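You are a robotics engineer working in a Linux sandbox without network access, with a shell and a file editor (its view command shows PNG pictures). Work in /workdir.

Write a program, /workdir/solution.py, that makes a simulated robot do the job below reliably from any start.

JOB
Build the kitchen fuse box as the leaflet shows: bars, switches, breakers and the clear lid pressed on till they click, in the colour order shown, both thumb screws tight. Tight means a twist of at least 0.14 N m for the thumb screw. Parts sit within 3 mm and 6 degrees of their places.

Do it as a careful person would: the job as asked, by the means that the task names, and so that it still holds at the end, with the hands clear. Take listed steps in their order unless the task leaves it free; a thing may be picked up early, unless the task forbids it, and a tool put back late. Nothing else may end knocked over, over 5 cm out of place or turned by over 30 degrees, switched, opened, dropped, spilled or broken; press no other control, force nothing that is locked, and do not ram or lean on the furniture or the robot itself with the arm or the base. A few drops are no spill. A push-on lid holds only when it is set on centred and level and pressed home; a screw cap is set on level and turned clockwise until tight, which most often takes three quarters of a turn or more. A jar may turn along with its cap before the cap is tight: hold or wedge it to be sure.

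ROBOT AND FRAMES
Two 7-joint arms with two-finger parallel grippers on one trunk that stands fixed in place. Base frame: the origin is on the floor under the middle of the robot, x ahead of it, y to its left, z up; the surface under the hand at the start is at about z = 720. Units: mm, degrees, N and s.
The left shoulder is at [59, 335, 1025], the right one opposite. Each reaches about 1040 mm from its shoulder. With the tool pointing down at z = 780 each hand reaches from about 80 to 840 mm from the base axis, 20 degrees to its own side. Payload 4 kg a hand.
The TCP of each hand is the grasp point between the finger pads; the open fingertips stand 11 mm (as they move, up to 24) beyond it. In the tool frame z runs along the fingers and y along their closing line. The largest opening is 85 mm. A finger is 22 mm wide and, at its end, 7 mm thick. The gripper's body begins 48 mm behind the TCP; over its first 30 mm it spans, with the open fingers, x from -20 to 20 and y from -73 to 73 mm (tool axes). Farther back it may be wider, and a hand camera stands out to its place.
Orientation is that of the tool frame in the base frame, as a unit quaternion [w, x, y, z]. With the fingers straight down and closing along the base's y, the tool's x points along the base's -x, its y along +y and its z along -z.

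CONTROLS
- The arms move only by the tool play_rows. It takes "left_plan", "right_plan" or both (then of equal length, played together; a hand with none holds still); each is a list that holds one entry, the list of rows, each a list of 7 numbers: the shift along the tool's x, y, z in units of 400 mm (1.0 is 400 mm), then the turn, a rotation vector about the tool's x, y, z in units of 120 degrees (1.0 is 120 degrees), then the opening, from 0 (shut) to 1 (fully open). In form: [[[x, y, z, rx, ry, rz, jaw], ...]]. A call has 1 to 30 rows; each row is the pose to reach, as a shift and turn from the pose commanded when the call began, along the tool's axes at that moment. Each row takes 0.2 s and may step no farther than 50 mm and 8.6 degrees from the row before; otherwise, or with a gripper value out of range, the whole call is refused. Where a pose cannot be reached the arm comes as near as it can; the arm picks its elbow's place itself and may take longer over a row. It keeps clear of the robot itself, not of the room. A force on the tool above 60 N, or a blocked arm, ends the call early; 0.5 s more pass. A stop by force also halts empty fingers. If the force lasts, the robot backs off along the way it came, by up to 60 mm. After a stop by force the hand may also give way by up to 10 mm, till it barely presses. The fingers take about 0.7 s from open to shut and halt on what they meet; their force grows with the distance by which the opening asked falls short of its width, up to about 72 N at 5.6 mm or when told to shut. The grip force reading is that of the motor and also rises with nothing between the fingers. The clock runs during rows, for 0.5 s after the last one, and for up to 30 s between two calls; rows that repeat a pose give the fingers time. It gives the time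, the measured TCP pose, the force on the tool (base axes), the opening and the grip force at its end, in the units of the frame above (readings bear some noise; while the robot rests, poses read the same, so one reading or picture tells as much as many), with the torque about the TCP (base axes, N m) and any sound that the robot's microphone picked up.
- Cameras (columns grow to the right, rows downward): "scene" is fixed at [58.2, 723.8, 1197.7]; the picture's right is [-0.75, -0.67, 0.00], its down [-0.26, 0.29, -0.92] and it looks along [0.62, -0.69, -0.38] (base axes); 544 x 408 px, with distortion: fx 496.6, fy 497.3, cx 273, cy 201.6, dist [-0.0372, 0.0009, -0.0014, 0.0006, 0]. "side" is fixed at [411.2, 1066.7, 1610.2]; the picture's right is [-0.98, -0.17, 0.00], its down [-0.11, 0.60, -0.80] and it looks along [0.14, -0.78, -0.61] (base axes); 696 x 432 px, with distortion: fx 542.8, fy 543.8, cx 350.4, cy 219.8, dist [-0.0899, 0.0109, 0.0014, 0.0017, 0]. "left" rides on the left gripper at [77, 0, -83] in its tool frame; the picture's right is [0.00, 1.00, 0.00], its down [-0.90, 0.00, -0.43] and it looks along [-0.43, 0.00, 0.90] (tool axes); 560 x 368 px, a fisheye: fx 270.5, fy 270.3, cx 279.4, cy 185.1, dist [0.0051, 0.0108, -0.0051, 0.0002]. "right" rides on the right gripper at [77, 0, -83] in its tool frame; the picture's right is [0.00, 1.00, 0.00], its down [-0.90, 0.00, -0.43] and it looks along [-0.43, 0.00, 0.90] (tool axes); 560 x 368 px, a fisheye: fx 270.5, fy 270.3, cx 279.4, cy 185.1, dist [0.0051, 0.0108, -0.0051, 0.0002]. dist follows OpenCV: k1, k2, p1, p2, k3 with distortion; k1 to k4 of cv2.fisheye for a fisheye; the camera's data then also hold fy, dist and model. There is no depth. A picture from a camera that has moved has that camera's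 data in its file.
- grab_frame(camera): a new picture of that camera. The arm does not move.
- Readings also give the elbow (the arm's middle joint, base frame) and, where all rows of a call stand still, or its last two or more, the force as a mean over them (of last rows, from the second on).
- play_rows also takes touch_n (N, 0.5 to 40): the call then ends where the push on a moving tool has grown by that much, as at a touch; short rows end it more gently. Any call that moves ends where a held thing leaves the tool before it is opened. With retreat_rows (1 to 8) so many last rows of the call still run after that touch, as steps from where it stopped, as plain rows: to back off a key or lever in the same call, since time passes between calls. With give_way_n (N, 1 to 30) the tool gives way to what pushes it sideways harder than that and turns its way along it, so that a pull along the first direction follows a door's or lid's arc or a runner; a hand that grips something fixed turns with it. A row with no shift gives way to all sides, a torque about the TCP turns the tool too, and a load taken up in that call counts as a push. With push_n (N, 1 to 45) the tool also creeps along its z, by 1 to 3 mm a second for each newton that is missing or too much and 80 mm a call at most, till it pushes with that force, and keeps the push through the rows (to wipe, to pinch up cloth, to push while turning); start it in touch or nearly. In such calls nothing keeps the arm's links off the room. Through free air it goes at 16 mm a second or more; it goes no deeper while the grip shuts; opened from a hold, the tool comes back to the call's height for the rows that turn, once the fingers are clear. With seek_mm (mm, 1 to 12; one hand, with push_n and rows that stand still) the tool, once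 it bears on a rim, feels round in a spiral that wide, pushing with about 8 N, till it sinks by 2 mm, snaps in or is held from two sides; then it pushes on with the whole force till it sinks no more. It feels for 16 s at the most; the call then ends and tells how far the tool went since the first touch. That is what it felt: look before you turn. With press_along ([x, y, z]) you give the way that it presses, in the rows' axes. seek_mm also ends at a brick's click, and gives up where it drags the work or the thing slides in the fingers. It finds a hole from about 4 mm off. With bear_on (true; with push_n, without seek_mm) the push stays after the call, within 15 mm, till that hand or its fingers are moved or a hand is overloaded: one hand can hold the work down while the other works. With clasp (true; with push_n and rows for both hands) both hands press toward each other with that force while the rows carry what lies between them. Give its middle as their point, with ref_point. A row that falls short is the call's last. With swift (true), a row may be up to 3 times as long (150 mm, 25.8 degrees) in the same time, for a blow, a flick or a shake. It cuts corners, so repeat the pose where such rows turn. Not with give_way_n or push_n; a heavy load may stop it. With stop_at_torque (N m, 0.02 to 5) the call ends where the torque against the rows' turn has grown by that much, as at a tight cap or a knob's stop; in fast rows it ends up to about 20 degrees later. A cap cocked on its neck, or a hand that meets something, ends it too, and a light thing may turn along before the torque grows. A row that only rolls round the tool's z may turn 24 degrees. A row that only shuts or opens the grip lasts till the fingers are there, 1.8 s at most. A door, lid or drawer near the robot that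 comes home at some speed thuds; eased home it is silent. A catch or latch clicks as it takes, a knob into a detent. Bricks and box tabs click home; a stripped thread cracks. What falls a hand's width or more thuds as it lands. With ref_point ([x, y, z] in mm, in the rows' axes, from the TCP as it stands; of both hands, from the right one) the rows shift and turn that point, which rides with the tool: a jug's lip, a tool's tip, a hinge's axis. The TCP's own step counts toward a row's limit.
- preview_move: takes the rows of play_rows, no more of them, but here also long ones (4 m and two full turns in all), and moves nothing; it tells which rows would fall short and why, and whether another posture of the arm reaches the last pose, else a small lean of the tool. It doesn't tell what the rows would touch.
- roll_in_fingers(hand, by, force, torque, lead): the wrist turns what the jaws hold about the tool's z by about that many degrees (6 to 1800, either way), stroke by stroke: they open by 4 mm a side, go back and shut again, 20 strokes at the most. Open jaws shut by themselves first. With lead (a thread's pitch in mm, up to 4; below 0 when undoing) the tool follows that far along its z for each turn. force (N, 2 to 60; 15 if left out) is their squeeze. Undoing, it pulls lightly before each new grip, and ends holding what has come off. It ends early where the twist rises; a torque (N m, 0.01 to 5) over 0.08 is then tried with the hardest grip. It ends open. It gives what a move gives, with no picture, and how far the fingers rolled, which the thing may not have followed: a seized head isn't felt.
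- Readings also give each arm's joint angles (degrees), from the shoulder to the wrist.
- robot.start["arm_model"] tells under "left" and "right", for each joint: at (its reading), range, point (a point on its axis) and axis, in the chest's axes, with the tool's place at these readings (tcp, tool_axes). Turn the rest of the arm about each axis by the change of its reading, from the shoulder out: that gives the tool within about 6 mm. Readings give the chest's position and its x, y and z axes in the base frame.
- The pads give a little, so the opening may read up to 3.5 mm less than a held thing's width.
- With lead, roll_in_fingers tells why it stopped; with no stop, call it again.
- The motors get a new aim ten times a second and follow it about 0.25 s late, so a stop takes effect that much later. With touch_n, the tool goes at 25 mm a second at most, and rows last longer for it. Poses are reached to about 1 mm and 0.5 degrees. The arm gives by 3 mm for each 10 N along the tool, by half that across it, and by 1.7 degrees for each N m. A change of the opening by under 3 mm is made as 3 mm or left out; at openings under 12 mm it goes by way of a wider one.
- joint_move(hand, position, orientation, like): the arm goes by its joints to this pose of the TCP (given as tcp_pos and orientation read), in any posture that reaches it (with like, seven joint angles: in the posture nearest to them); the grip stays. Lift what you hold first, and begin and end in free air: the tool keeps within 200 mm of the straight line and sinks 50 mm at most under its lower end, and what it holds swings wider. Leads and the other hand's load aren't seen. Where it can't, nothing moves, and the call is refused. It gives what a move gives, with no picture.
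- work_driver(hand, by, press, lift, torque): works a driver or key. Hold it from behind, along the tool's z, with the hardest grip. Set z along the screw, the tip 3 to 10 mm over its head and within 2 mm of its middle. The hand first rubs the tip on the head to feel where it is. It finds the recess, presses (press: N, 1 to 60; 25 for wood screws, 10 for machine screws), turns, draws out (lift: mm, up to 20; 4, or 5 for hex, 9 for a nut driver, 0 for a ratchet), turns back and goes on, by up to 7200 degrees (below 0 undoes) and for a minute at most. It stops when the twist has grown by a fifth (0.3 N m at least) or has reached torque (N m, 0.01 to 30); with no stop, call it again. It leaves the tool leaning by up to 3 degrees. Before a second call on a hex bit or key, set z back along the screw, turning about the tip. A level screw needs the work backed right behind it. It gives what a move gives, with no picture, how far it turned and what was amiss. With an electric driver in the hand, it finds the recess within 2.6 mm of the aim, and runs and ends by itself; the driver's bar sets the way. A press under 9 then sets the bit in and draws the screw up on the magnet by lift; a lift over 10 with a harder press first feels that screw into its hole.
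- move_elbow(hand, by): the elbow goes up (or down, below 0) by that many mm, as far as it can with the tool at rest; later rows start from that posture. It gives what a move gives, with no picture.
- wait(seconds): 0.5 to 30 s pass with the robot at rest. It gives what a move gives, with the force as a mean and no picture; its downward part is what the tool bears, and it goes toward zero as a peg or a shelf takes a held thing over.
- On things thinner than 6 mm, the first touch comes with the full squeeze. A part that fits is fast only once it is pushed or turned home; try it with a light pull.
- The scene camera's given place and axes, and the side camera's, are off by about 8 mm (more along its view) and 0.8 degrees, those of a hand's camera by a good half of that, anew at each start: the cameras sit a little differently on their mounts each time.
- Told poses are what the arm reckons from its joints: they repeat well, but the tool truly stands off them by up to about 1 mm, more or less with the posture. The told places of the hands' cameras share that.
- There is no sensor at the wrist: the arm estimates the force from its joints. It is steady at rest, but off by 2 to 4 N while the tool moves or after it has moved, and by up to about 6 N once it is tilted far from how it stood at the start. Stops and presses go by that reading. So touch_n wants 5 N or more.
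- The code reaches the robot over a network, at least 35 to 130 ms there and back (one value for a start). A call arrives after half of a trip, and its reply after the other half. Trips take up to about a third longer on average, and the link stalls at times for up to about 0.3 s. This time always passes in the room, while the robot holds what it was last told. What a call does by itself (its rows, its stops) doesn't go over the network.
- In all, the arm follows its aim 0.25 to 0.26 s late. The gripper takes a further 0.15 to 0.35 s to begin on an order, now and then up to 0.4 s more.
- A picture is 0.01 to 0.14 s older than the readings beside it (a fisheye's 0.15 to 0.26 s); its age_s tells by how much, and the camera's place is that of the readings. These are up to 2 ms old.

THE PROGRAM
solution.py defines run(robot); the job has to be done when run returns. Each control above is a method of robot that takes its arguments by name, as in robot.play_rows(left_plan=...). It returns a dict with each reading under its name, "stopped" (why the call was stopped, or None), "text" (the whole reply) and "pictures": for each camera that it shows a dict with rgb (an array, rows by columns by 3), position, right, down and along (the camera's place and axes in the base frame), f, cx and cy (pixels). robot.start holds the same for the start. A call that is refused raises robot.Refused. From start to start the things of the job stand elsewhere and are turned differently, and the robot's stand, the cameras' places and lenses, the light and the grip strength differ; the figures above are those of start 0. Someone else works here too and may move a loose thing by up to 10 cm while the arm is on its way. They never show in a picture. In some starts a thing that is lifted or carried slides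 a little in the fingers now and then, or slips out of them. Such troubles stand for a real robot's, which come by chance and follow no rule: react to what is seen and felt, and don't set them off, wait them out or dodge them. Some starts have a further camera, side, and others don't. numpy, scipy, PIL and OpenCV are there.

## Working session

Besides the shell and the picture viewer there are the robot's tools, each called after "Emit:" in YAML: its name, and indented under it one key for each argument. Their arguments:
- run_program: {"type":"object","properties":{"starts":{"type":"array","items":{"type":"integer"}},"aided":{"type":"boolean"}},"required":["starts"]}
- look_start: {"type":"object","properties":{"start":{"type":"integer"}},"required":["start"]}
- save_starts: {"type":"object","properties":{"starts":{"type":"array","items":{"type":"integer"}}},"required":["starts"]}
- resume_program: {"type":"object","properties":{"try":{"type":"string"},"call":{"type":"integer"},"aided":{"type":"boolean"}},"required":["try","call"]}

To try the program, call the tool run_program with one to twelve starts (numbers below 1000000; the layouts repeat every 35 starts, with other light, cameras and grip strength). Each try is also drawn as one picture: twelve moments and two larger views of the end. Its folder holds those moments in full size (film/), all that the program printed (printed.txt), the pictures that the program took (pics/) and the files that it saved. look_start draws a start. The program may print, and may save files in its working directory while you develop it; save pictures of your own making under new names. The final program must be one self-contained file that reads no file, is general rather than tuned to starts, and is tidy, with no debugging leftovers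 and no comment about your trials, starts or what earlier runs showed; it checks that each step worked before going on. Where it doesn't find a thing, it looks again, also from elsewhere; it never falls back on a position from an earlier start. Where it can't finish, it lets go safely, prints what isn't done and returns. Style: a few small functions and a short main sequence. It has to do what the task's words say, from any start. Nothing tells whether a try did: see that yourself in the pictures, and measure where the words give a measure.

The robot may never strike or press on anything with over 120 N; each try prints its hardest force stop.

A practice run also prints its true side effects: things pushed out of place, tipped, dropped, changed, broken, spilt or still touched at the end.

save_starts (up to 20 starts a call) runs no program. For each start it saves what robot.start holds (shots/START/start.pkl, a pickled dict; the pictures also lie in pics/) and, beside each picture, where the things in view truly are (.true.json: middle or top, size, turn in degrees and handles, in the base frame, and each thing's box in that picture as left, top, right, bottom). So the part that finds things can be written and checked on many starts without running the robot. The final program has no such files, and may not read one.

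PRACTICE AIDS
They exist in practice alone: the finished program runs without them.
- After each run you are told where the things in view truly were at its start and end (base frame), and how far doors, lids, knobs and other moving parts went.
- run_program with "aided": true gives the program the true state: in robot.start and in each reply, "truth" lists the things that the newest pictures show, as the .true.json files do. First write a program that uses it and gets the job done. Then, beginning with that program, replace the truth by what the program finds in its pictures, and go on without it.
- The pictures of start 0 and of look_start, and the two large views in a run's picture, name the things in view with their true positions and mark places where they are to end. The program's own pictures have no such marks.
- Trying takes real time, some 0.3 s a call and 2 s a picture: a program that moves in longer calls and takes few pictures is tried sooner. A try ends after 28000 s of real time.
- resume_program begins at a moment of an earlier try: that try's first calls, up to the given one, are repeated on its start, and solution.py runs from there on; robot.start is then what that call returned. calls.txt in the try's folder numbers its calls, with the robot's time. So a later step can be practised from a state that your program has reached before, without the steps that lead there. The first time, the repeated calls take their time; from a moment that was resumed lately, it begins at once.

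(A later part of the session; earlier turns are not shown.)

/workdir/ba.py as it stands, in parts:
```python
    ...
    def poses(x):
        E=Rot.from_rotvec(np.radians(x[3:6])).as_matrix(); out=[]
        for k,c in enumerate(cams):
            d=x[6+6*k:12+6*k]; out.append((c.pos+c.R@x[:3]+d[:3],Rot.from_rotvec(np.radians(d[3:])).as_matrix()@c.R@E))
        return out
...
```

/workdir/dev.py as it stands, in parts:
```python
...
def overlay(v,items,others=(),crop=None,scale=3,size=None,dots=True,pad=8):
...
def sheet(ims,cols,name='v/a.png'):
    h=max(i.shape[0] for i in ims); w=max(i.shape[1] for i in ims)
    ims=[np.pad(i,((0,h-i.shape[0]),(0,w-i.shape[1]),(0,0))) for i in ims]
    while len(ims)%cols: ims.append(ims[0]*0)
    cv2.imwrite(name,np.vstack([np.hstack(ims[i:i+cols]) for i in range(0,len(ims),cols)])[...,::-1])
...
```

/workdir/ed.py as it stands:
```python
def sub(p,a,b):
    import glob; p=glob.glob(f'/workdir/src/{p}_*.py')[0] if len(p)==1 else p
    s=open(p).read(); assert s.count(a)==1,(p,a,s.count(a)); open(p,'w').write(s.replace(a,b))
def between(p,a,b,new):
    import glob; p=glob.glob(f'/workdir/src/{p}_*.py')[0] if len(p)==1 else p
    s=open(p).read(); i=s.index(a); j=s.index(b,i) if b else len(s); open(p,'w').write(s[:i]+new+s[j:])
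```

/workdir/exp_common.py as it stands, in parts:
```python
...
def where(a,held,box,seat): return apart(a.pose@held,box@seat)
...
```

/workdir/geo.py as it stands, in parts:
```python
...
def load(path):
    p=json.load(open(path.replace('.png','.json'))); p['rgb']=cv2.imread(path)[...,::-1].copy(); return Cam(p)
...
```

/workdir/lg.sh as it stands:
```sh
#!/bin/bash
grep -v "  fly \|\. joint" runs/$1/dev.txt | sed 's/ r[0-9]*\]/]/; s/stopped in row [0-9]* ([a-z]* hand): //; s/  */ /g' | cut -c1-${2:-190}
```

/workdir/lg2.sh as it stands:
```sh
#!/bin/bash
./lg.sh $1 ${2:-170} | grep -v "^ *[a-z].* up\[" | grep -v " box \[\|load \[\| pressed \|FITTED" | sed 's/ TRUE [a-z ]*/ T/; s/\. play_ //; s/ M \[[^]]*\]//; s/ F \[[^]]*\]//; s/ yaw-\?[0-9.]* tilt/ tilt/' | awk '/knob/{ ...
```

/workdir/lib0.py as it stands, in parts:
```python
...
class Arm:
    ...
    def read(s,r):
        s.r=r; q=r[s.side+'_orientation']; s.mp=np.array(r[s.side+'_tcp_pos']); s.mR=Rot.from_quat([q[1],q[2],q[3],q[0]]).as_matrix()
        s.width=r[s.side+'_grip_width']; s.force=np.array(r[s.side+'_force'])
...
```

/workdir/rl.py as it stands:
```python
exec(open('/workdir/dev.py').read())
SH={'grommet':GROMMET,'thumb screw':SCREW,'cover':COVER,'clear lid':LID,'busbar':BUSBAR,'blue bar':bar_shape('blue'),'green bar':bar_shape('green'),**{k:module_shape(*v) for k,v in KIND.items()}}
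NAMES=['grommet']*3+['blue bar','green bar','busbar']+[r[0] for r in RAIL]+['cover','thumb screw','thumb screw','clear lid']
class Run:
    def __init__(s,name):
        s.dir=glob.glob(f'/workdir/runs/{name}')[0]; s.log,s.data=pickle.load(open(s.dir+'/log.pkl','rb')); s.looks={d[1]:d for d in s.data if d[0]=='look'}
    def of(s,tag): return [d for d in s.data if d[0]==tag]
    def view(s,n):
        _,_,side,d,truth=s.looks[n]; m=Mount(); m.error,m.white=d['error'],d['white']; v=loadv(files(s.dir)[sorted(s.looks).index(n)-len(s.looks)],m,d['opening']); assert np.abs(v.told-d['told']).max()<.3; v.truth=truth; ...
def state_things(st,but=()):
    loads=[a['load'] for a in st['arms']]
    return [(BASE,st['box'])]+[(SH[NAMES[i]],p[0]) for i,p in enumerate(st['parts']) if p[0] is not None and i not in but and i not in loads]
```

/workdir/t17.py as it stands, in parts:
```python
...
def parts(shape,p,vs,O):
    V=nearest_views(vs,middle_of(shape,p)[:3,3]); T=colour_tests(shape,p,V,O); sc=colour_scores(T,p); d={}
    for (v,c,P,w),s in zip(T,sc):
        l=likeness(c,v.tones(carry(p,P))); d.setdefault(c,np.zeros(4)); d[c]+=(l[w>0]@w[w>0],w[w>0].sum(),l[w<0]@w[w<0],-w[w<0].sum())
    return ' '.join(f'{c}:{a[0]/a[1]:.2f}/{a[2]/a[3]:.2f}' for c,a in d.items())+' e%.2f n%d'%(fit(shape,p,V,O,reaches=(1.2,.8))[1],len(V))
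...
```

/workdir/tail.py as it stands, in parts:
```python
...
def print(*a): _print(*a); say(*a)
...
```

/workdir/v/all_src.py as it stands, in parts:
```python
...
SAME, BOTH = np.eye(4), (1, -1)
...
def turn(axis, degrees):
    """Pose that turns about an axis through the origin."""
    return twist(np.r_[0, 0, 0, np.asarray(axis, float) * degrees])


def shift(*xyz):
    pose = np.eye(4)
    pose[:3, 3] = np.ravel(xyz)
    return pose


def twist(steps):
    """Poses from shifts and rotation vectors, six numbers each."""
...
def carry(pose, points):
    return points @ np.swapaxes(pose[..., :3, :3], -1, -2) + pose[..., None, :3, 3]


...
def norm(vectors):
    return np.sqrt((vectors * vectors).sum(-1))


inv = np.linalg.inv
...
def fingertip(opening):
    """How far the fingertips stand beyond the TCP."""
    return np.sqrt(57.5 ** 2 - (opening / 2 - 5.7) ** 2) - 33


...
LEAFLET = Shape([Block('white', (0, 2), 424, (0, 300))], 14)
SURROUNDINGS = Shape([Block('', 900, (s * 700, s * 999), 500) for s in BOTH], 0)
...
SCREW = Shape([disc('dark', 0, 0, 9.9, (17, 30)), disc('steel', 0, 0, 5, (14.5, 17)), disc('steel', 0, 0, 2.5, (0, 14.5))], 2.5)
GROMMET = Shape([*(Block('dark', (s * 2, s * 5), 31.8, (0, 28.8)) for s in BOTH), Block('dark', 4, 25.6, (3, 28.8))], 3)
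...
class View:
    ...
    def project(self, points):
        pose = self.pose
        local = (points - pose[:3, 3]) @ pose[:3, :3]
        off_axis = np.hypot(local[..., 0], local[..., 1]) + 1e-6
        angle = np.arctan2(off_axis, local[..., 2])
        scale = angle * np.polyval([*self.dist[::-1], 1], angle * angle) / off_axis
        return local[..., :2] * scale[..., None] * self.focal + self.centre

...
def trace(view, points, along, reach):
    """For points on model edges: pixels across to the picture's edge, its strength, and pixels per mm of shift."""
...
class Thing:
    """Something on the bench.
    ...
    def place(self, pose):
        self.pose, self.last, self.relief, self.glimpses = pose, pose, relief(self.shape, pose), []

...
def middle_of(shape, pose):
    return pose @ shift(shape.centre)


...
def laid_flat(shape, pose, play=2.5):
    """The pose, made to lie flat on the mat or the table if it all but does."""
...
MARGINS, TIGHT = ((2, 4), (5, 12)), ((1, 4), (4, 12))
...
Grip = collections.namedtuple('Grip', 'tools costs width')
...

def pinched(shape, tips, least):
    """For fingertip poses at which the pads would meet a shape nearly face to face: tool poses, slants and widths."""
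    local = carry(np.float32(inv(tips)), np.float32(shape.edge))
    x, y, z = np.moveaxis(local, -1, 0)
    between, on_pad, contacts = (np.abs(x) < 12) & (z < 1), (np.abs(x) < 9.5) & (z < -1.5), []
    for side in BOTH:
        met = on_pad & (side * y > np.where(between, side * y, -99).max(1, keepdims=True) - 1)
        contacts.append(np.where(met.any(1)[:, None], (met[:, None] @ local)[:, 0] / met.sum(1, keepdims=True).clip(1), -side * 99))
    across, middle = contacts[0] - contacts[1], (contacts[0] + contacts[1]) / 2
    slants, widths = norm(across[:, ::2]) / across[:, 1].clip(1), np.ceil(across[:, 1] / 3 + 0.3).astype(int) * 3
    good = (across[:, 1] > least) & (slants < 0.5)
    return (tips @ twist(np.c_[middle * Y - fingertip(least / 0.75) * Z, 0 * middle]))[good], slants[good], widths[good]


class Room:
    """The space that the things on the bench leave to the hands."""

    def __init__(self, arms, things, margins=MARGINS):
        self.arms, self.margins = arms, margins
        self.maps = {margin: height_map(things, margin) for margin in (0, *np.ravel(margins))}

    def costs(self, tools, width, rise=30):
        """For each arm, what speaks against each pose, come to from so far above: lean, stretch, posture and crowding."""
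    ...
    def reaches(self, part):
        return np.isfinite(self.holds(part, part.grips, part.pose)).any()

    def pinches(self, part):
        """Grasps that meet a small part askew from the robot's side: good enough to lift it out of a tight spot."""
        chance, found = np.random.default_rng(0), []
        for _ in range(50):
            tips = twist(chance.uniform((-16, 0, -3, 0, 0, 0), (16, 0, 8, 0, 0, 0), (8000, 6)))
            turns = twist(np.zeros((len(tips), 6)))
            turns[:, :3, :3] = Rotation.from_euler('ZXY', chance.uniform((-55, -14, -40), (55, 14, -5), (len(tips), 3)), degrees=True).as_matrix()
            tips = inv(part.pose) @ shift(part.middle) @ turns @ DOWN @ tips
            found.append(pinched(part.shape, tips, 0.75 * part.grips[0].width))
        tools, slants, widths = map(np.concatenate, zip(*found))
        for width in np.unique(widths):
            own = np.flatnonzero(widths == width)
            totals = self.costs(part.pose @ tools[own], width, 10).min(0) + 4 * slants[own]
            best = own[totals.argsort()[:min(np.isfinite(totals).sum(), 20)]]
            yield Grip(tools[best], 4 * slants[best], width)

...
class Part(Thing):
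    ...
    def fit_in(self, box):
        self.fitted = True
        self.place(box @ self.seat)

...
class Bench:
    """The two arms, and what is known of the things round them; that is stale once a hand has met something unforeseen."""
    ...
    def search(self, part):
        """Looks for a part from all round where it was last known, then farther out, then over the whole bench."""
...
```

View /workdir/v/a.png

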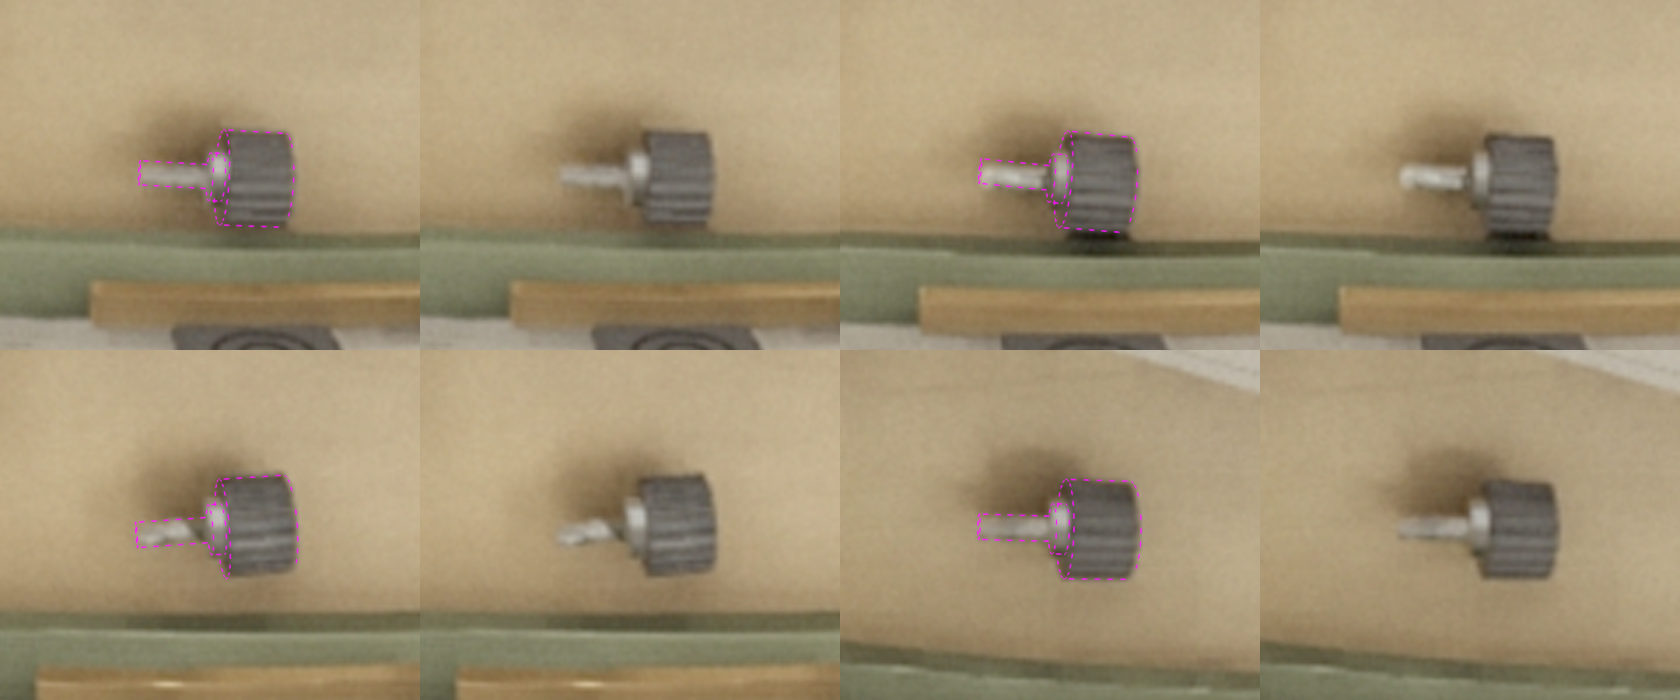

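```bash
cd /workdir; python3 - <<'E'
import pickle
log,data=pickle.load(open('runs/022_start55/log.pkl','rb'))
print([(n,r['left_grip_width'],round(r['left_tcp_pos'][2]-log[i-1][3]['left_tcp_pos'][2],1)) for i,(n,name,kw,r) in enumerate(log) if n>860 and 'left_plan' in kw and len(kw['left_plan'][0])==1 and kw['left_plan'][0][0][6]==0 and 'touch_n' in log[i-1][2]])
E
cat > /tmp/e4.py <<'E'
exec(open('/workdir/ed.py').read())
between('h','def pinched(','class Room','''def pinched(shape, tips, least):
    """For fingertip poses at which the pads would meet a shape nearly face to face: tool poses, costs and widths.

    A pinch is the better the less it slants and the farther from the pads' ends it bears.
    """
    local = carry(np.float32(inv(tips)), np.float32(shape.edge))
    x, y, z = np.moveaxis(local, -1, 0)
    between, on_pad, contacts = (np.abs(x) < 12) & (z < 1), (np.abs(x) < 9.5) & (z < -1.5), []
    for side in BOTH:
        met = on_pad & (side * y > np.where(between, side * y, -99).max(1, keepdims=True) - 1)
        contacts.append(np.where(met.any(1)[:, None], (met[:, None] @ local)[:, 0] / met.sum(1, keepdims=True).clip(1), -side * 99))
    across, middle = contacts[0] - contacts[1], (contacts[0] + contacts[1]) / 2
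    slants, widths = norm(across[:, ::2]) / across[:, 1].clip(1), np.ceil(across[:, 1] / 3 + 0.3).astype(int) * 3
    depths = np.min([np.minimum(-contact[:, 2], 12 - np.abs(contact[:, 0])) for contact in contacts], 0)
    good = (across[:, 1] > least) & (slants < 0.5)
    tools = tips[good] @ twist(np.c_[middle[good] * Y - fingertip(widths[good, None]) * Z, 0 * middle[good]])
    return tools, 4 * slants[good] + 14 / depths[good], widths[good]


''')
sub('h','0.75 * part.grips[0].width','0.6 * part.grips[0].width')
sub('h','''        tools, slants, widths = map(np.concatenate, zip(*found))''','''        tools, costs, widths = map(np.concatenate, zip(*found))''')
sub('h','''.min(0) + 4 * slants[own]''','''.min(0) + costs[own]''')
sub('h','''Grip(tools[best], 4 * slants[best], width)''','''Grip(tools[best], costs[best], width)''')
E
python3 /tmp/e4.py
cat > t49.py <<'E'
exec(open('rl.py').read())
class Rb:
    def __init__(s,k): s.start=pickle.load(open(f'shots/{k}/start.pkl','rb'))
def bench_of(K):
    b=Bench(Rb(K)); box,poses=pickle.load(open(f'v/det{K}.pkl','rb')); box=shift(box[0,3],box[1,3],732)
    b.mat.place(box); b.base.place(box); b.scenery=[Thing('leaflet',LEAFLET,poses[-2]),Thing('s',SURROUNDINGS,box)]
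    for p,pose in zip(b.parts,poses): p.place(laid_flat(p.shape,pose))
    return b
if __name__=='__main__':
  for K in map(int,sys.argv[1:]):
    b=bench_of(K)
    for p in b.parts[:15]: p.fit_in(b.base.pose)
    for p in b.parts[16:18]:
        if p.middle[0]<790: continue
        room=b.room(p,margins=TIGHT); t=time.time()
        print(K,p.middle-b.base.pose[:3,3],'axis',p.pose[:3,2],'square' if room.reaches(p) else '')
        for g in room.pinches(p):
            if len(g.tools):
                T=p.pose@g.tools[0]; tip=fingertip(g.width); c=room.costs(T[None],g.width,10).min()
                print(f'    w{g.width} cost {g.costs[0]:.1f}+{c:.1f} z',T[:3,2],'y',T[:3,1],'tips',(carry(T,np.array([(0,s*g.width/2,tip) for s in BOTH]))-middle_of(SCREW,p.pose)[:3,3]).round(1).tolist())
E
OMP_NUM_THREADS=1 timeout 560 python3 t49.py 3 4 8 11 18 20 21 23 27 28 30 31 32 33
```

```text
[(892, 0.0, 3.7), (923, 14.3, 1.9), (956, 14.0, 1.7), (991, 0.0, 9.0), (1024, 0.0, 4.9), (1055, 0.0, 5.1), (1088, 13.6, 1.0), (1205, 13.6, 2.0), (1238, 13.6, 2.2), (1260, 0.0, 5.5), (1292, 14.0, 2.0), (1324, 0.0, 4.2), (1402, 53.2, 0.4)]
3 [128.74 -70.09  -2.1 ] axis [-0.77  0.63 -0.  ] 
    w21 cost 6.8+0.4 z [ 0.39 -0.01 -0.92] y [-0.15 -0.99 -0.05] tips [[12.9, -12.4, -1.8], [16.0, 8.4, -0.7]]
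    w24 cost 3.4+1.3 z [ 0.39 -0.02 -0.92] y [-0.12 -0.99 -0.03] tips [[0.8, -7.6, 0.1], [3.6, 16.2, 0.9]]
    w27 cost 2.3+2.2 z [ 0.29 -0.   -0.96] y [-0.13 -0.99 -0.04] tips [[-2.5, -8.8, -4.9], [0.8, 18.0, -3.9]]
    w30 cost 5.8+1.7 z [ 0.24  0.11 -0.96] y [ 0.1  -0.99 -0.09] tips [[6.9, -11.3, -4.1], [4.0, 18.4, -1.5]]
    w33 cost 2.8+2.2 z [ 0.26  0.23 -0.94] y [ 0.51 -0.86 -0.07] tips [[17.7, -6.9, -3.6], [1.0, 21.4, -1.2]]
    w36 cost 5.7+1.6 z [ 0.28  0.28 -0.92] y [ 0.47 -0.87 -0.12] tips [[19.4, -8.2, -1.0], [2.4, 23.2, 3.5]]
4 [113.57  35.05  -2.1 ] axis [ 0.38 -0.92 -0.  ] 
    w15 cost 3.6+2.2 z [ 0.32  0.29 -0.9 ] y [ 0.21 -0.95 -0.23] tips [[16.6, -10.5, 1.9], [13.5, 3.8, 5.3]]
    w18 cost 4.9+1.5 z [ 0.35 -0.14 -0.92] y [-0.01 -0.99  0.14] tips [[17.0, -15.8, 1.5], [17.2, 2.0, -1.1]]
    w21 cost 5.4+1.3 z [ 0.36 -0.25 -0.9 ] y [-0.08 -0.97  0.23] tips [[14.0, -18.0, 6.0], [15.8, 2.4, 1.1]]
    w24 cost 5.3+2.0 z [ 0.31 -0.25 -0.92] y [-0.16 -0.96  0.21] tips [[11.7, -20.7, 2.8], [15.5, 2.5, -2.2]]
8 [ 100.7  -290.91    3.  ] axis [-0.  0.  1.] square
    w21 cost 1.7+0.2 z [ 0.19  0.1  -0.98] y [ 0.49 -0.87  0.01] tips [[9.0, -7.0, 3.6], [-1.4, 11.2, 3.4]]
    w24 cost 3.6+0.2 z [ 0.17  0.27 -0.95] y [ 0.62 -0.78 -0.11] tips [[12.9, -4.3, 2.8], [-2.0, 14.3, 5.5]]
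11 [113.71 -94.32  -2.1 ] axis [ 0.16  0.99 -0.  ] 
    w15 cost 5.4+1.3 z [ 0.4  -0.02 -0.91] y [ 0.05 -1.    0.05] tips [[13.5, 0.9, 8.8], [12.8, 15.9, 8.2]]
    w18 cost 5.3+2.1 z [ 0.24  0.16 -0.96] y [ 0.23 -0.97 -0.1 ] tips [[16.7, 1.5, -1.2], [12.5, 18.9, 0.6]]
    w21 cost 5.7+1.7 z [ 0.29  0.29 -0.91] y [ 0.22 -0.95 -0.23] tips [[17.5, 0.7, -1.3], [12.8, 20.5, 3.5]]
    w33 cost 3.3+2.2 z [ 0.26  0.16 -0.95] y [-0.15 -0.97 -0.21] tips [[7.8, -16.5, -3.9], [12.6, 15.4, 2.9]]
18 [113.02 -80.52  -2.1 ] axis [-0.13  0.99 -0.  ] 
    w15 cost 5.3+1.9 z [ 0.3  -0.12 -0.95] y [ 0.12 -0.98  0.16] tips [[14.2, 2.8, 7.3], [12.4, 17.4, 4.8]]
    w18 cost 6.8+2.2 z [ 0.18  0.26 -0.95] y [ 0.26 -0.94 -0.21] tips [[14.6, 2.4, -0.6], [10.0, 19.4, 3.1]]
    w33 cost 3.4+1.4 z [ 0.3   0.01 -0.95] y [-0.06 -1.   -0.03] tips [[12.1, -16.2, -2.8], [14.1, 16.7, -1.9]]
20 [115.66  63.01  -2.1 ] axis [-0.01 -1.   -0.  ] 
    w15 cost 8.9+1.9 z [ 0.28 -0.1  -0.95] y [-0.2  -0.98  0.04] tips [[10.9, -17.5, 7.9], [13.8, -2.8, 7.3]]
    w18 cost 6.6+1.7 z [ 0.26 -0.29 -0.92] y [-0.29 -0.93  0.21] tips [[11.6, -20.3, 3.1], [16.8, -3.5, -0.7]]
    w21 cost 6.1+2.4 z [ 0.22 -0.3  -0.93] y [-0.3  -0.92  0.23] tips [[8.4, -21.1, 3.1], [14.8, -1.6, -1.8]]
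    w33 cost 3.2+1.6 z [ 0.27 -0.16 -0.95] y [ 0.09 -0.98  0.19] tips [[11.7, -16.0, 4.7], [8.5, 16.2, -1.4]]
21 [121.21 -74.79  -2.1 ] axis [ 0.51  0.86 -0.  ] 
    w15 cost 2.6+2.3 z [ 0.34 -0.29 -0.9 ] y [-0.3  -0.94  0.19] tips [[15.2, -6.5, 1.4], [19.7, 7.6, -1.4]]
    w18 cost 4.7+1.7 z [ 0.43  0.09 -0.9 ] y [-0.13 -0.98 -0.16] tips [[16.9, -4.4, -0.4], [19.3, 13.2, 2.5]]
    w21 cost 4.5+1.6 z [ 0.44  0.11 -0.89] y [-0.1  -0.98 -0.17] tips [[14.9, -4.9, -0.3], [17.0, 15.6, 3.3]]
    w24 cost 3.9+2.0 z [ 0.35  0.25 -0.9 ] y [ 0.2  -0.96 -0.19] tips [[14.1, -2.8, -1.7], [9.4, 20.3, 2.8]]
    w33 cost 5.1+1.9 z [ 0.32  0.17 -0.93] y [-0.07 -0.98 -0.21] tips [[4.1, -15.1, -1.4], [6.5, 17.1, 5.5]]
23 [ 117.98 -120.15   -2.1 ] axis [-0.92  0.38 -0.  ] 
    w21 cost 3.4+1.3 z [ 0.24 -0.07 -0.97] y [-0.31 -0.95 -0.01] tips [[1.7, -11.3, -1.3], [8.2, 8.7, -1.2]]
    w24 cost 3.9+1.2 z [ 0.24 -0.04 -0.97] y [-0.09 -1.    0.02] tips [[2.9, -10.7, -2.6], [5.1, 13.2, -3.1]]
27 [123.99 -12.09  -2.1 ] axis [-1.   -0.08 -0.  ] square
    w21 cost 3.1+1.7 z [ 0.32  0.13 -0.94] y [ 0.09 -0.99 -0.11] tips [[5.8, -9.9, -1.9], [4.1, 10.9, 0.4]]
28 [ 114.95 -166.76   -2.1 ] axis [-0.04  1.   -0.  ] 
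    w15 cost 4.0+1.9 z [ 0.29 -0.17 -0.94] y [ 0.23 -0.94  0.24] tips [[15.2, 2.4, 4.4], [11.8, 16.5, 0.8]]
    w18 cost 4.7+1.3 z [ 0.24  0.22 -0.94] y [ 0.34 -0.93 -0.13] tips [[14.7, 3.5, -1.0], [8.5, 20.2, 1.4]]
    w21 cost 4.2+1.7 z [ 0.32  0.36 -0.88] y [ 0.44 -0.88 -0.19] tips [[15.1, 3.8, -0.1], [5.8, 22.2, 4.0]]
    w24 cost 5.1+1.5 z [ 0.27  0.54 -0.8 ] y [ 0.7  -0.68 -0.22] tips [[14.8, 5.8, 2.9], [-2.0, 22.1, 8.2]]
    w30 cost 5.3+1.6 z [ 0.32 -0.07 -0.95] y [ 0.09 -0.99  0.1 ] tips [[11.4, -14.7, 0.1], [8.7, 15.0, -3.1]]
    w33 cost 3.1+0.2 z [ 0.3  -0.03 -0.95] y [-0.28 -0.96 -0.06] tips [[6.5, -17.6, -1.9], [15.6, 14.0, 0.1]]
    w36 cost 3.7+0.3 z [ 0.32  0.04 -0.94] y [-0.3  -0.94 -0.15] tips [[6.3, -19.3, -1.6], [17.1, 14.6, 3.7]]
30 [119.57  17.43  -2.1 ] axis [-0.16 -0.99 -0.  ] 
    w15 cost 5.2+2.2 z [ 0.34  0.18 -0.92] y [-0.13 -0.96 -0.24] tips [[12.1, -17.5, 3.6], [14.0, -3.1, 7.2]]
    w18 cost 6.6+1.5 z [ 0.32 -0.28 -0.9 ] y [-0.32 -0.93  0.17] tips [[8.1, -19.5, 6.5], [13.9, -2.7, 3.4]]
    w21 cost 7.3+2.0 z [ 0.28 -0.27 -0.92] y [-0.36 -0.92  0.16] tips [[7.2, -21.5, 4.1], [14.7, -2.2, 0.8]]
    w33 cost 3.3+1.5 z [ 0.37 -0.15 -0.92] y [-0.01 -0.99  0.16] tips [[11.2, -17.3, 4.6], [11.5, 15.3, -0.6]]
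31 [118.12 -92.83  -2.1 ] axis [-1. -0. -0.] square
    w21 cost 2.6+1.4 z [ 0.24 -0.04 -0.97] y [-0.05 -1.    0.03] tips [[3.6, -11.0, -2.7], [4.6, 10.0, -3.3]]Traceback (most recent call last):
  File "/workdir/t49.py", line 11, in <module>
    b=bench_of(K)
  File "/workdir/t49.py", line 7, in bench_of
    for p,pose in zip(b.parts,poses): p.place(laid_flat(p.shape,pose))
                                              ~~~~~~~~~^^^^^^^^^^^^^^
  File "all_src", line 877, in laid_flat
TypeError: 'NoneType' object is not subscriptable
```

```bash
cd /workdir; python3 - <<'E'
import re,glob,collections
c=collections.defaultdict(set)
for f in glob.glob('runs/02[12]*/dev.txt')+glob.glob('runs/019*/dev.txt'):
    w=None
    for l in open(f):
        m=re.search(r'HOP (.*?) \[.* w(\d+) lean',l)
        if m: w=(m[1].split()[-1],int(m[2]))
        m=re.search(r' load \[.* w([\d.]+) g',l)
        if m: c[w].add(float(m[1]))
for k in sorted(c): print(k,min(c[k]),max(c[k]))
E
./lg2.sh 022_start55 | sed -n '1,120p' | grep -v "touch6\|in at\|push_\|check" | cut -c1-190 | sed 's/up\[[^]]*\] //' | head -64; ./lg2.sh 022_start57 | grep -B3 -A4 "Trouble" | cut -c1-190;  ./lg2.sh 022_start57 | grep -A12 "HOP cover" | cut -c1-190 | head -30
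```

```text
('bar', 27) 27.9 27.9
('bar', 56) 55.9 56.1
('breaker', 18) 17.6 17.6
('breaker', 45) 44.8 45.0
('busbar', 12) 11.9 12.1
('cover', 12) 11.9 12.4
('grommet', 32) 31.8 32.1
('lid', 53) 53.0 53.7
('module', 45) 44.8 45.0
('module', 49) 49.1 49.1
('screw', 18) 13.9 13.9
('screw', 20) 19.6 20.1
('screw', 24) 21.2 21.3
('screw', 33) 31.9 31.9
('switch', 36) 35.9 36.0
('switch', 45) 44.8 45.2
[112 t200] calibrated [707.1 11.3 732. 0. 0. 0. ] 0.58 [(array([ 3.5, 1.1, -5. , 0. , 0. , 0.4]), array([171.4, 165.3, 149.8], dtype=float32)), (array([ 0.4, 1.6, -3.6, 0
[112 t200] stock True [('leaflet', array([965.3, 117.7, 849.6])), ('clutter', array([707.1, 11.3, 732. ])), ('cloth', array([ 615. , -546. , 782.5]))] 
[112 t200] search grommet [502.9 146.2 725. ] yaw77
[125 t253] found [503.8 146. 725. ] yaw78 0.62 T[-0.8 -0. 0. ] tilt90
[125 t253] HOP grommet [503.8 146. 725. ] yaw78 right w32 lean 60>30 cost 9.8 to [584. 148. 746.4] up [0. 0. 1.]
[131 t276] sight grommet [-1.1 0.9 -0.1 -0. -0. -0.5] [0.63, 0.62] T[ 0.3 -0.9 0.2] tilt90
[155 t324] sight grommet [-2.6 -0.6 -0.2 -0. -0. -0.8] [0.71, 0.68] T[-0.4 -0.4 -0.2] tilt0
[155 t324] way up [581.4 147.4 746.2] yaw-91 T[-0.4 -0.4 -0.2] tilt0
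[155 t324] HOP grommet [581.4 147.4 746.2] yaw-91 left w32 lean 30>60 cost 21.8 to [ 492. -188. 725.] up [1. 0. 0.]
[160 t344] sight grommet [ 0.3 0.1 -0.9 0. -0.1 0.2] [0.68, 0.68] T[-0.6 -0.6 0.7] tilt0
[173 t371] HOP grommet [ 492.7 -187.8 725. ] yaw-60 left w32 lean 0>0 cost 14.3 to [584. 148. 737.] up [-1. -0. 0.]
[179 t392] sight grommet [-0.2 0.8 -0.1 -0. -0. 0.3] [0.66, 0.63] T[-0.5 -1. 0.1] tilt90
[194 t419] HOP grommet [584.1 148.5 737. ] yaw-90 left w32 lean 30>60 cost 8.9 to [ 596. -200. 746.4] up [0. 0. 1.]
[198 t433] sight grommet [ 0.3 -0.3 -0.6 0. -0. -0.3] [0.56, 0.56] T[-0.4 -1.1 0.6] tilt90
[218 t471] sight grommet [-1. -0.2 -0.1 0. -0.1 -0.5] [0.63, 0.63] T[ 0.8 0.3 -0.3] tilt180
[218 t471] way up [ 595.2 -200.3 746.3] yaw90 T[ 0.8 0.3 -0.3] tilt180
[218 t471] HOP grommet [ 595.2 -200.3 746.3] yaw90 left w32 lean 45>45 cost 31.2 to [ 596. -200. 737.] up [1. 0. 0.]
[227 t495] sight grommet [ 1.2 0.7 -1.4 0. -0.1 -0.3] [0.66, 0.66] T[-0.5 -0.4 1.1] tilt180
[241 t522] HOP grommet [ 596.6 -200.3 737. ] yaw-90 right w32 lean 0>0 cost 17.6 to [584. 148. 737.] up [1. 0. 0.]
[249 t542] sight grommet [-1.2 -0.4 -0.2 0. 0. 0. ] [0.7, 0.69] T[-0.4 -0.3 0.2] tilt90
[264 t572] HOP grommet [584.3 148.2 737. ] yaw90 left w32 lean 30>60 cost 8.9 to [ 596. -200. 746.4] up [0. 0. 1.]
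[271 t597] sight grommet [-0.3 -0.3 -0.7 -0. -0. 0.4] [0.55, 0.55] T[-0.1 -0.9 0.7] tilt90
[293 t640] sight grommet [-2. 0. -0.1 0. -0.1 0.1] [0.7, 0.7] T[ 0.4 -0.8 -0.3] tilt0
[293 t640] way up [ 593.6 -199.2 746.3] yaw-90 T[ 0.4 -0.8 -0.3] tilt0
[293 t640] HOP grommet [ 593.6 -199.2 746.3] yaw-90 left w32 lean 15>15 cost 4.8 to [790.6 66.4 773. ] up [0. 0. 1.]
[301 t656] sight grommet [ 0.4 0.4 -0.3 0. 0.1 1.1] [0.75, 0.75] T[-0. -1.2 0. ] tilt0
[329 t691] sight grommet [-0.4 0.4 -1.3 0.3 0.3 0.6] [0.8, 0.0, 0.8] T[-0.6 -0.6 0.5] tilt0
[329 t691] HOP grommet [540.4 46.6 746.4] yaw90 left w32 lean 30>30 cost 5.3 to [790.6 11.4 773. ] up [0. 0. 1.]
[335 t701] sight grommet [-0. -0.1 0. -0. -0.1 0.5] [0.84, 0.84] T[-0.4 -0.5 -0.4] tilt0
[357 t731] sight grommet [-0.6 -0.3 -0.6 -0.5 2. -0.1] [0.78, 0.47, 0.78] T[ 0.2 -1. 0.3] tilt0
[357 t731] HOP grommet [525. -55.9 746.4] yaw-70 right w32 lean 15>15 cost 5.1 to [790.7 -43.6 773. ] up [0. 0. 1.]
[363 t742] sight grommet [-0.4 -0.1 -0.5 -0. 0.1 0.3] [0.59, 0.59] T[ 0.3 -1. 0.1] tilt0
[389 t777] sight grommet [-0.7 0.5 -1.6 0.4 1.1 0.2] [0.75, 0.4, 0.75] T[ 0.6 -0.5 1.6] tilt0
[389 t777] search blue bar [ 546.7 -191.4 739. ] yaw-73
[401 t798] found [ 546.9 -191.3 739. ] yaw-73 0.66 T[ 0.1 -0.7 0. ] tilt90
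[401 t798] HOP blue bar [ 546.9 -191.3 739. ] yaw-73 right w56 lean 0>0 cost 20.9 to [492. 208. 727.] up [1. 0. 0.]
[405 t810] sight blue bar [ 0.1 -0.2 -0.3 -0. -0. -0.2] [0.72, 0.72] T[-0. -0.4 0.3] tilt90
[420 t838] HOP blue bar [492. 207.6 727. ] yaw90 right w56 lean 60>30 cost 16.3 to [ 568. -200. 745.5] up [0. 0. 1.]
[427 t858] sight blue bar [-0. -0. -0.3 0. -0. 0.3] [0.62, 0.62] T[ 0.1 -0.6 0.3] tilt90
[439 t881] HOP blue bar [ 567.5 -199.5 745.5] yaw60 right w56 lean 30>30 cost 7.0 to [763.1 53.3 748.5] up [0. 0. 1.]
[443 t889] sight blue bar [ 0.2 0.1 -0.3 0. 0. -0.9] [0.46, 0.46] T[-0.7 -1.6 0.8] tilt0
[464 t920] search green bar [ 523. -372.3 739. ] yaw50
[478 t947] found [ 523.1 -371.8 739. ] yaw50 0.58 T[-0.1 -1.2 0. ] tilt90
[478 t947] HOP green bar [ 523.1 -371.8 739. ] yaw50 right w56 lean 0>0 cost 18.5 to [492. 208. 727.] up [-1. -0. 0.]
[482 t959] sight green bar [-0.4 -0.2 -0.1 0.1 0.1 0.2] [0.55, 0.55] T[ 0.3 -1. 0.1] tilt90
[494 t978] HOP green bar [491.8 207.6 727. ] yaw-90 right w56 lean 60>30 cost 13.9 to [ 568. -200. 745.5] up [0. 0. 1.]
[500 t991] sight green bar [ 0.7 0.7 -0.5 0. -0. -0.3] [0.59, 0.59] T[-0.5 -1.2 0.5] tilt90
[512 t1014] HOP green bar [ 568.2 -200. 745.5] yaw60 right w56 lean 15>15 cost 4.6 to [763.2 -30.7 748.5] up [0. 0. 1.]
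[517 t1024] sight green bar [-1.3 0.7 -0.4 -0.1 -0.1 0.5] [0.57, 0.57] T[ 0.1 -1.8 0.9] tilt0
[542 t1060] HOP busbar [592.4 30.7 742.8] yaw90 left w12 lean 0>0 cost 1.9 to [664.1 39.1 745.8] up [0. 0. 1.]
[548 t1073] sight busbar [ 0.5 -0.3 -0.6 0.1 -0. -0.1] [0.66, 0.66] T[-1. -0.4 0.8] tilt0
[568 t1100] sight busbar [-0.4 0. -0.8 -0.3 0.1 0.1] [0.71, 0.7, 0.7] T[-1.1 -1.2 1.5] tilt0
[568 t1100] HOP main switch [ 755. -174.2 770.3] yaw90 right w36 lean 0>0 cost 1.8 to [707.2 -72.4 776.1] up [0. 0. 1.]
[576 t1117] sight main switch [0.5 0.2 0.6 0.1 0. 0.1] [0.76, 0.76] T[-0.5 -1. -0.8] tilt0
[598 t1150] search earth leakage switch [ 541.1 -291.9 749.9] yaw158
[610 t1171] found [ 541. -291.7 749.9] yaw127 0.75 T[ 0. -1.3 0.1] tilt90
[610 t1171] HOP earth leakage switch [ 541. -291.7 749.9] yaw127 right w45 lean 60>30 cost 9.0 to [707.2 -35.2 776.1] up [0. 0. 1.]
[615 t1191] sight earth leakage switch [-0.1 -0.2 -0.9 0.1 -0.1 0.1] [0.75, 0.75] T[ 0.2 -1.1 1. ] tilt90
[617 t1195] lower short 1.7
[637 t1228] HOP purple breaker [ 755.2 -364.2 770.2] yaw90 right w45 lean 15>15 cost 4.8 to [707.1 -7.3 776.1] up [0. 0. 1.]
[643 t1240] sight purple breaker [ 0.1 -0.2 -0.3 -0.1 -0. 0. ] [0.73, 0.73] T[-0.3 -0.7 0.1] tilt0
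[664 t1273] HOP blue breaker [ 653.3 -164.1 770.2] yaw90 left w45 lean 15>15 cost 4.5 to [707.1 11.3 776.1] up [0. 0. 1.]
[674 t1292] sight blue breaker [1. 0.1 0.6 0. 0.1 0.1] [0.72, 0.72] T[-1.3 -0.9 -0.8] tilt0
[695 t1325] HOP black breaker [ 653.1 -234. 770.2] yaw90 right w45 lean 15>15 cost 5.2 to [707.1 29.9 776.1] up [0. 0. 1.]
[266 t475] HOP black breaker [ 653.7 -234. 770.2] up[0. 0. 1.] yaw90 right w18 lean 0>0 cost 0.3 to [ 588. -104. 770.2] up [0. 0. 1.]
[270 t490] sight black breaker [-0. 0.1 -0.1 -0.1 0. 0. ] [0.74, 0.74] T[-0.7 -1.2 -0.1] tilt0
[282 t511] HOP green bar [ 666.8 -283. 739. ] up[ 1. -0. 0.] yaw18 right w27 lean 0>0 cost 18.2 to [ 600. -264. 739.] up [-1. -0. 0.]
[286 t522] Trouble: the green bar is not where it was
[286 t522] search green bar [ 666.8 -283. 739. ] up[ 1. -0. 0.] yaw18
[303 t556] found [ 610. -284.8 739. ] up[1. 0. 0.] yaw18 0.68 T[ 0. -1.2 0. ] tilt90
[303 t556] HOP green bar [ 610. -284.8 739. ] up[1. 0. 0.] yaw18 right w56 lean 45>45 cost 13.7 to [572. 176. 745.5] up [0. 0. 1.]
[310 t576] sight green bar [0.2 0.4 0.2 0.1 0. 0.2] [0.64, 0.64] T[-0.2 -1.6 -0.2] tilt90
[663 t1178] HOP cover [785.3 355.8 747. ] up[ 0. -0.1 1. ] yaw9 left w12 lean 12>15 cost 11.6 to [748. 360. 748.5] up [0. 0. 1.]
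[667 t1185] sight cover [ 1.6 0.5 1.1 0. -0.1 0. ] [0.45, 0.45] T[-0.9 0.7 -1.1] tilt4
[677 t1200] lower short 1.2
[679 t1203] HOP cover [747.7 360.1 748.5] up[-0. 0. 1.] yaw-90 left w12 lean 30>30 cost 5.5 to [707.1 10.5 789. ] up [0. 0. 1.]
[685 t1215] sight cover [ 0.8 -4.1 -0.4 -0.2 0.3 -0.2] [0.28, 0.28] T[-0.5 4. -1.1] tilt4
[701 t1244] touch6 [751.9 32.6 836.9] touch
[703 t1248] in at [ 0.2 0.3 0.4 0.1 -0.1 -0.4] release 0.0
[709 t1254] sight cover [-0.2 0.2 2.1 0.1 -0.4 0.2] [0.66, 0.65, 0.66] T[-0.6 -1.1 -0.5] tilt0
[709 t1254] check [2.1 0.5]
[709 t1254] HOP thumb screw [ 553.2 -134.1 747. ] up[ 0. -0. 1.] yaw-9 right w20 lean 0>0 cost 0.3 to [643.1 -94.5 795.8] up [0. 0. 1.]
[715 t1266] sight thumb screw [ 1.1 0.2 -0.1 -0. 0. -0.1] [0.58, 0.5] T[153.8 60.9 29.1] tilt0
[729 t1287] in at [-0.3 -0.2 5.7 -0.4 -0. 0.2] release 4.7
[735 t1293] sight thumb screw [-0. -2. 2.3 -0.2 -0.4 -0.1] [0.82, 0.78, 0.78] T[ 64. 22.4 -18. ] tilt0
[735 t1293] check [3.1 0.5]
[742 t1304] swiftTrue w19.7 g55.7 j7 -8.7 [637.7 -93. 821.3] 
[744 t1310] swiftTrue w19.7 g55.8 j7 -8.8 [638.9 -93.7 820.9] 
```

```bash
cd /workdir; grep -c crack runs/022*/dev.txt; grep "way up" runs/022*/dev.txt; cat > t47.py <<'E'
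exec(open('rl.py').read())
over = shift(GROMMET.centre) @ turn(X, 180) @ shift(-GROMMET.centre)
def rises(view,pose,reach=2.5):
    middle=middle_of(GROMMET,pose); back=np.sign(carry(inv(middle),view.pose[None,:3,3])[0,1])
    out=[]
    for sy,sz in ((1,-1),(1,1),(-1,1)):
        pts=carry(middle,np.array([(0,12.8,12.9),(3.5,15.9,14.4),(-3.5,15.9,14.4)])*(1,sy*back,sz))
        g,s,sl=trace(view,pts,np.tile(middle[:3,0],(3,1)),reach)
        r=g/sl[:,2]; out.append((r[0]-r[1:].mean(),r,s))
    return out
ims=[]
for name in ('021_start37','018_start2','022_start55'):
  r=Run(name)
  for _,n,pose in r.of('wayup'):
    v=r.view(n)
    if pose[2,2]<0: pose=pose@over
    print(name,n)
    for o in rises(v,pose,2.5): print('  ',round(o[0],2),o[1],o[2])
    c=v.project(middle_of(GROMMET,pose)[:3,3]).astype(int); crop=(c[0]-20,c[1]-38,c[0]+20,c[1]+38)
    ims.append([np.clip((overlay(v,[(GROMMET,pose)],crop=crop,scale=6,dots=d)/255.)**.7*255,0,255).astype(np.uint8) for d in(False,True)])
sheet([i[0] for i in ims]+[i[1] for i in ims],len(ims))
E
OMP_NUM_THREADS=1 python3 t47.py
```

```text
runs/022_start55/dev.txt:0
runs/022_start57/dev.txt:0
runs/022_start55/dev.txt:[155 t324 r414]   way up [581.4 147.4 746.2] up[ 0.  0. -1.] yaw-91 TRUE cable grommet [-0.4 -0.4 -0.2] yaw90.0 tilt0
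runs/022_start55/dev.txt:[218 t471 r600]   way up [ 595.2 -200.3  746.3] up[-0.  0. -1.] yaw90 TRUE cable grommet [ 0.8  0.3 -0.3] yaw-90.0 tilt180
runs/022_start55/dev.txt:[293 t640 r801]   way up [ 593.6 -199.2  746.3] up[-0. -0.  1.] yaw-90 TRUE cable grommet [ 0.4 -0.8 -0.3] yaw90.0 tilt0
021_start37 169
   2.04 [ 2.15 -0.01  0.23] [0.98 0.94 0.96]
   1.19 [-0.39 -1.47 -1.69] [0.97 0.92 0.94]
   0.31 [-0.77 -1.67 -0.48] [0.4  0.55 0.47]
018_start2 207
   1.65 [2.51 0.79 0.92] [0.89 0.95 0.97]
   1.5 [ 1.1  -0.35 -0.45] [0.94 0.9  0.88]
   0.06 [-0.38 -0.84 -0.02] [0.26 0.38 0.42]
022_start55 155
   -4.85 [-3.16  1.6   1.78] [0.96 0.94 0.97]
   1.08 [ 1.18 -0.11  0.32] [0.99 0.94 0.94]
   1.46 [ 1.04 -0.38 -0.47] [0.98 0.97 0.83]
022_start55 218
   -1.07 [0.98 1.91 2.19] [0.95 0.95 0.95]
   -1.6 [-1.68 -0.61  0.44] [0.86 0.74 0.8 ]
   -1.45 [-1.48 -0.39  0.32] [0.93 0.9  0.87]
022_start55 293
   1.79 [3.56 1.27 2.28] [0.91 0.94 0.95]
   1.6 [ 0.69 -1.11 -0.71] [0.96 0.86 0.86]
   0.66 [ 0.48 -0.23 -0.15] [0.64 0.95 0.94]
```

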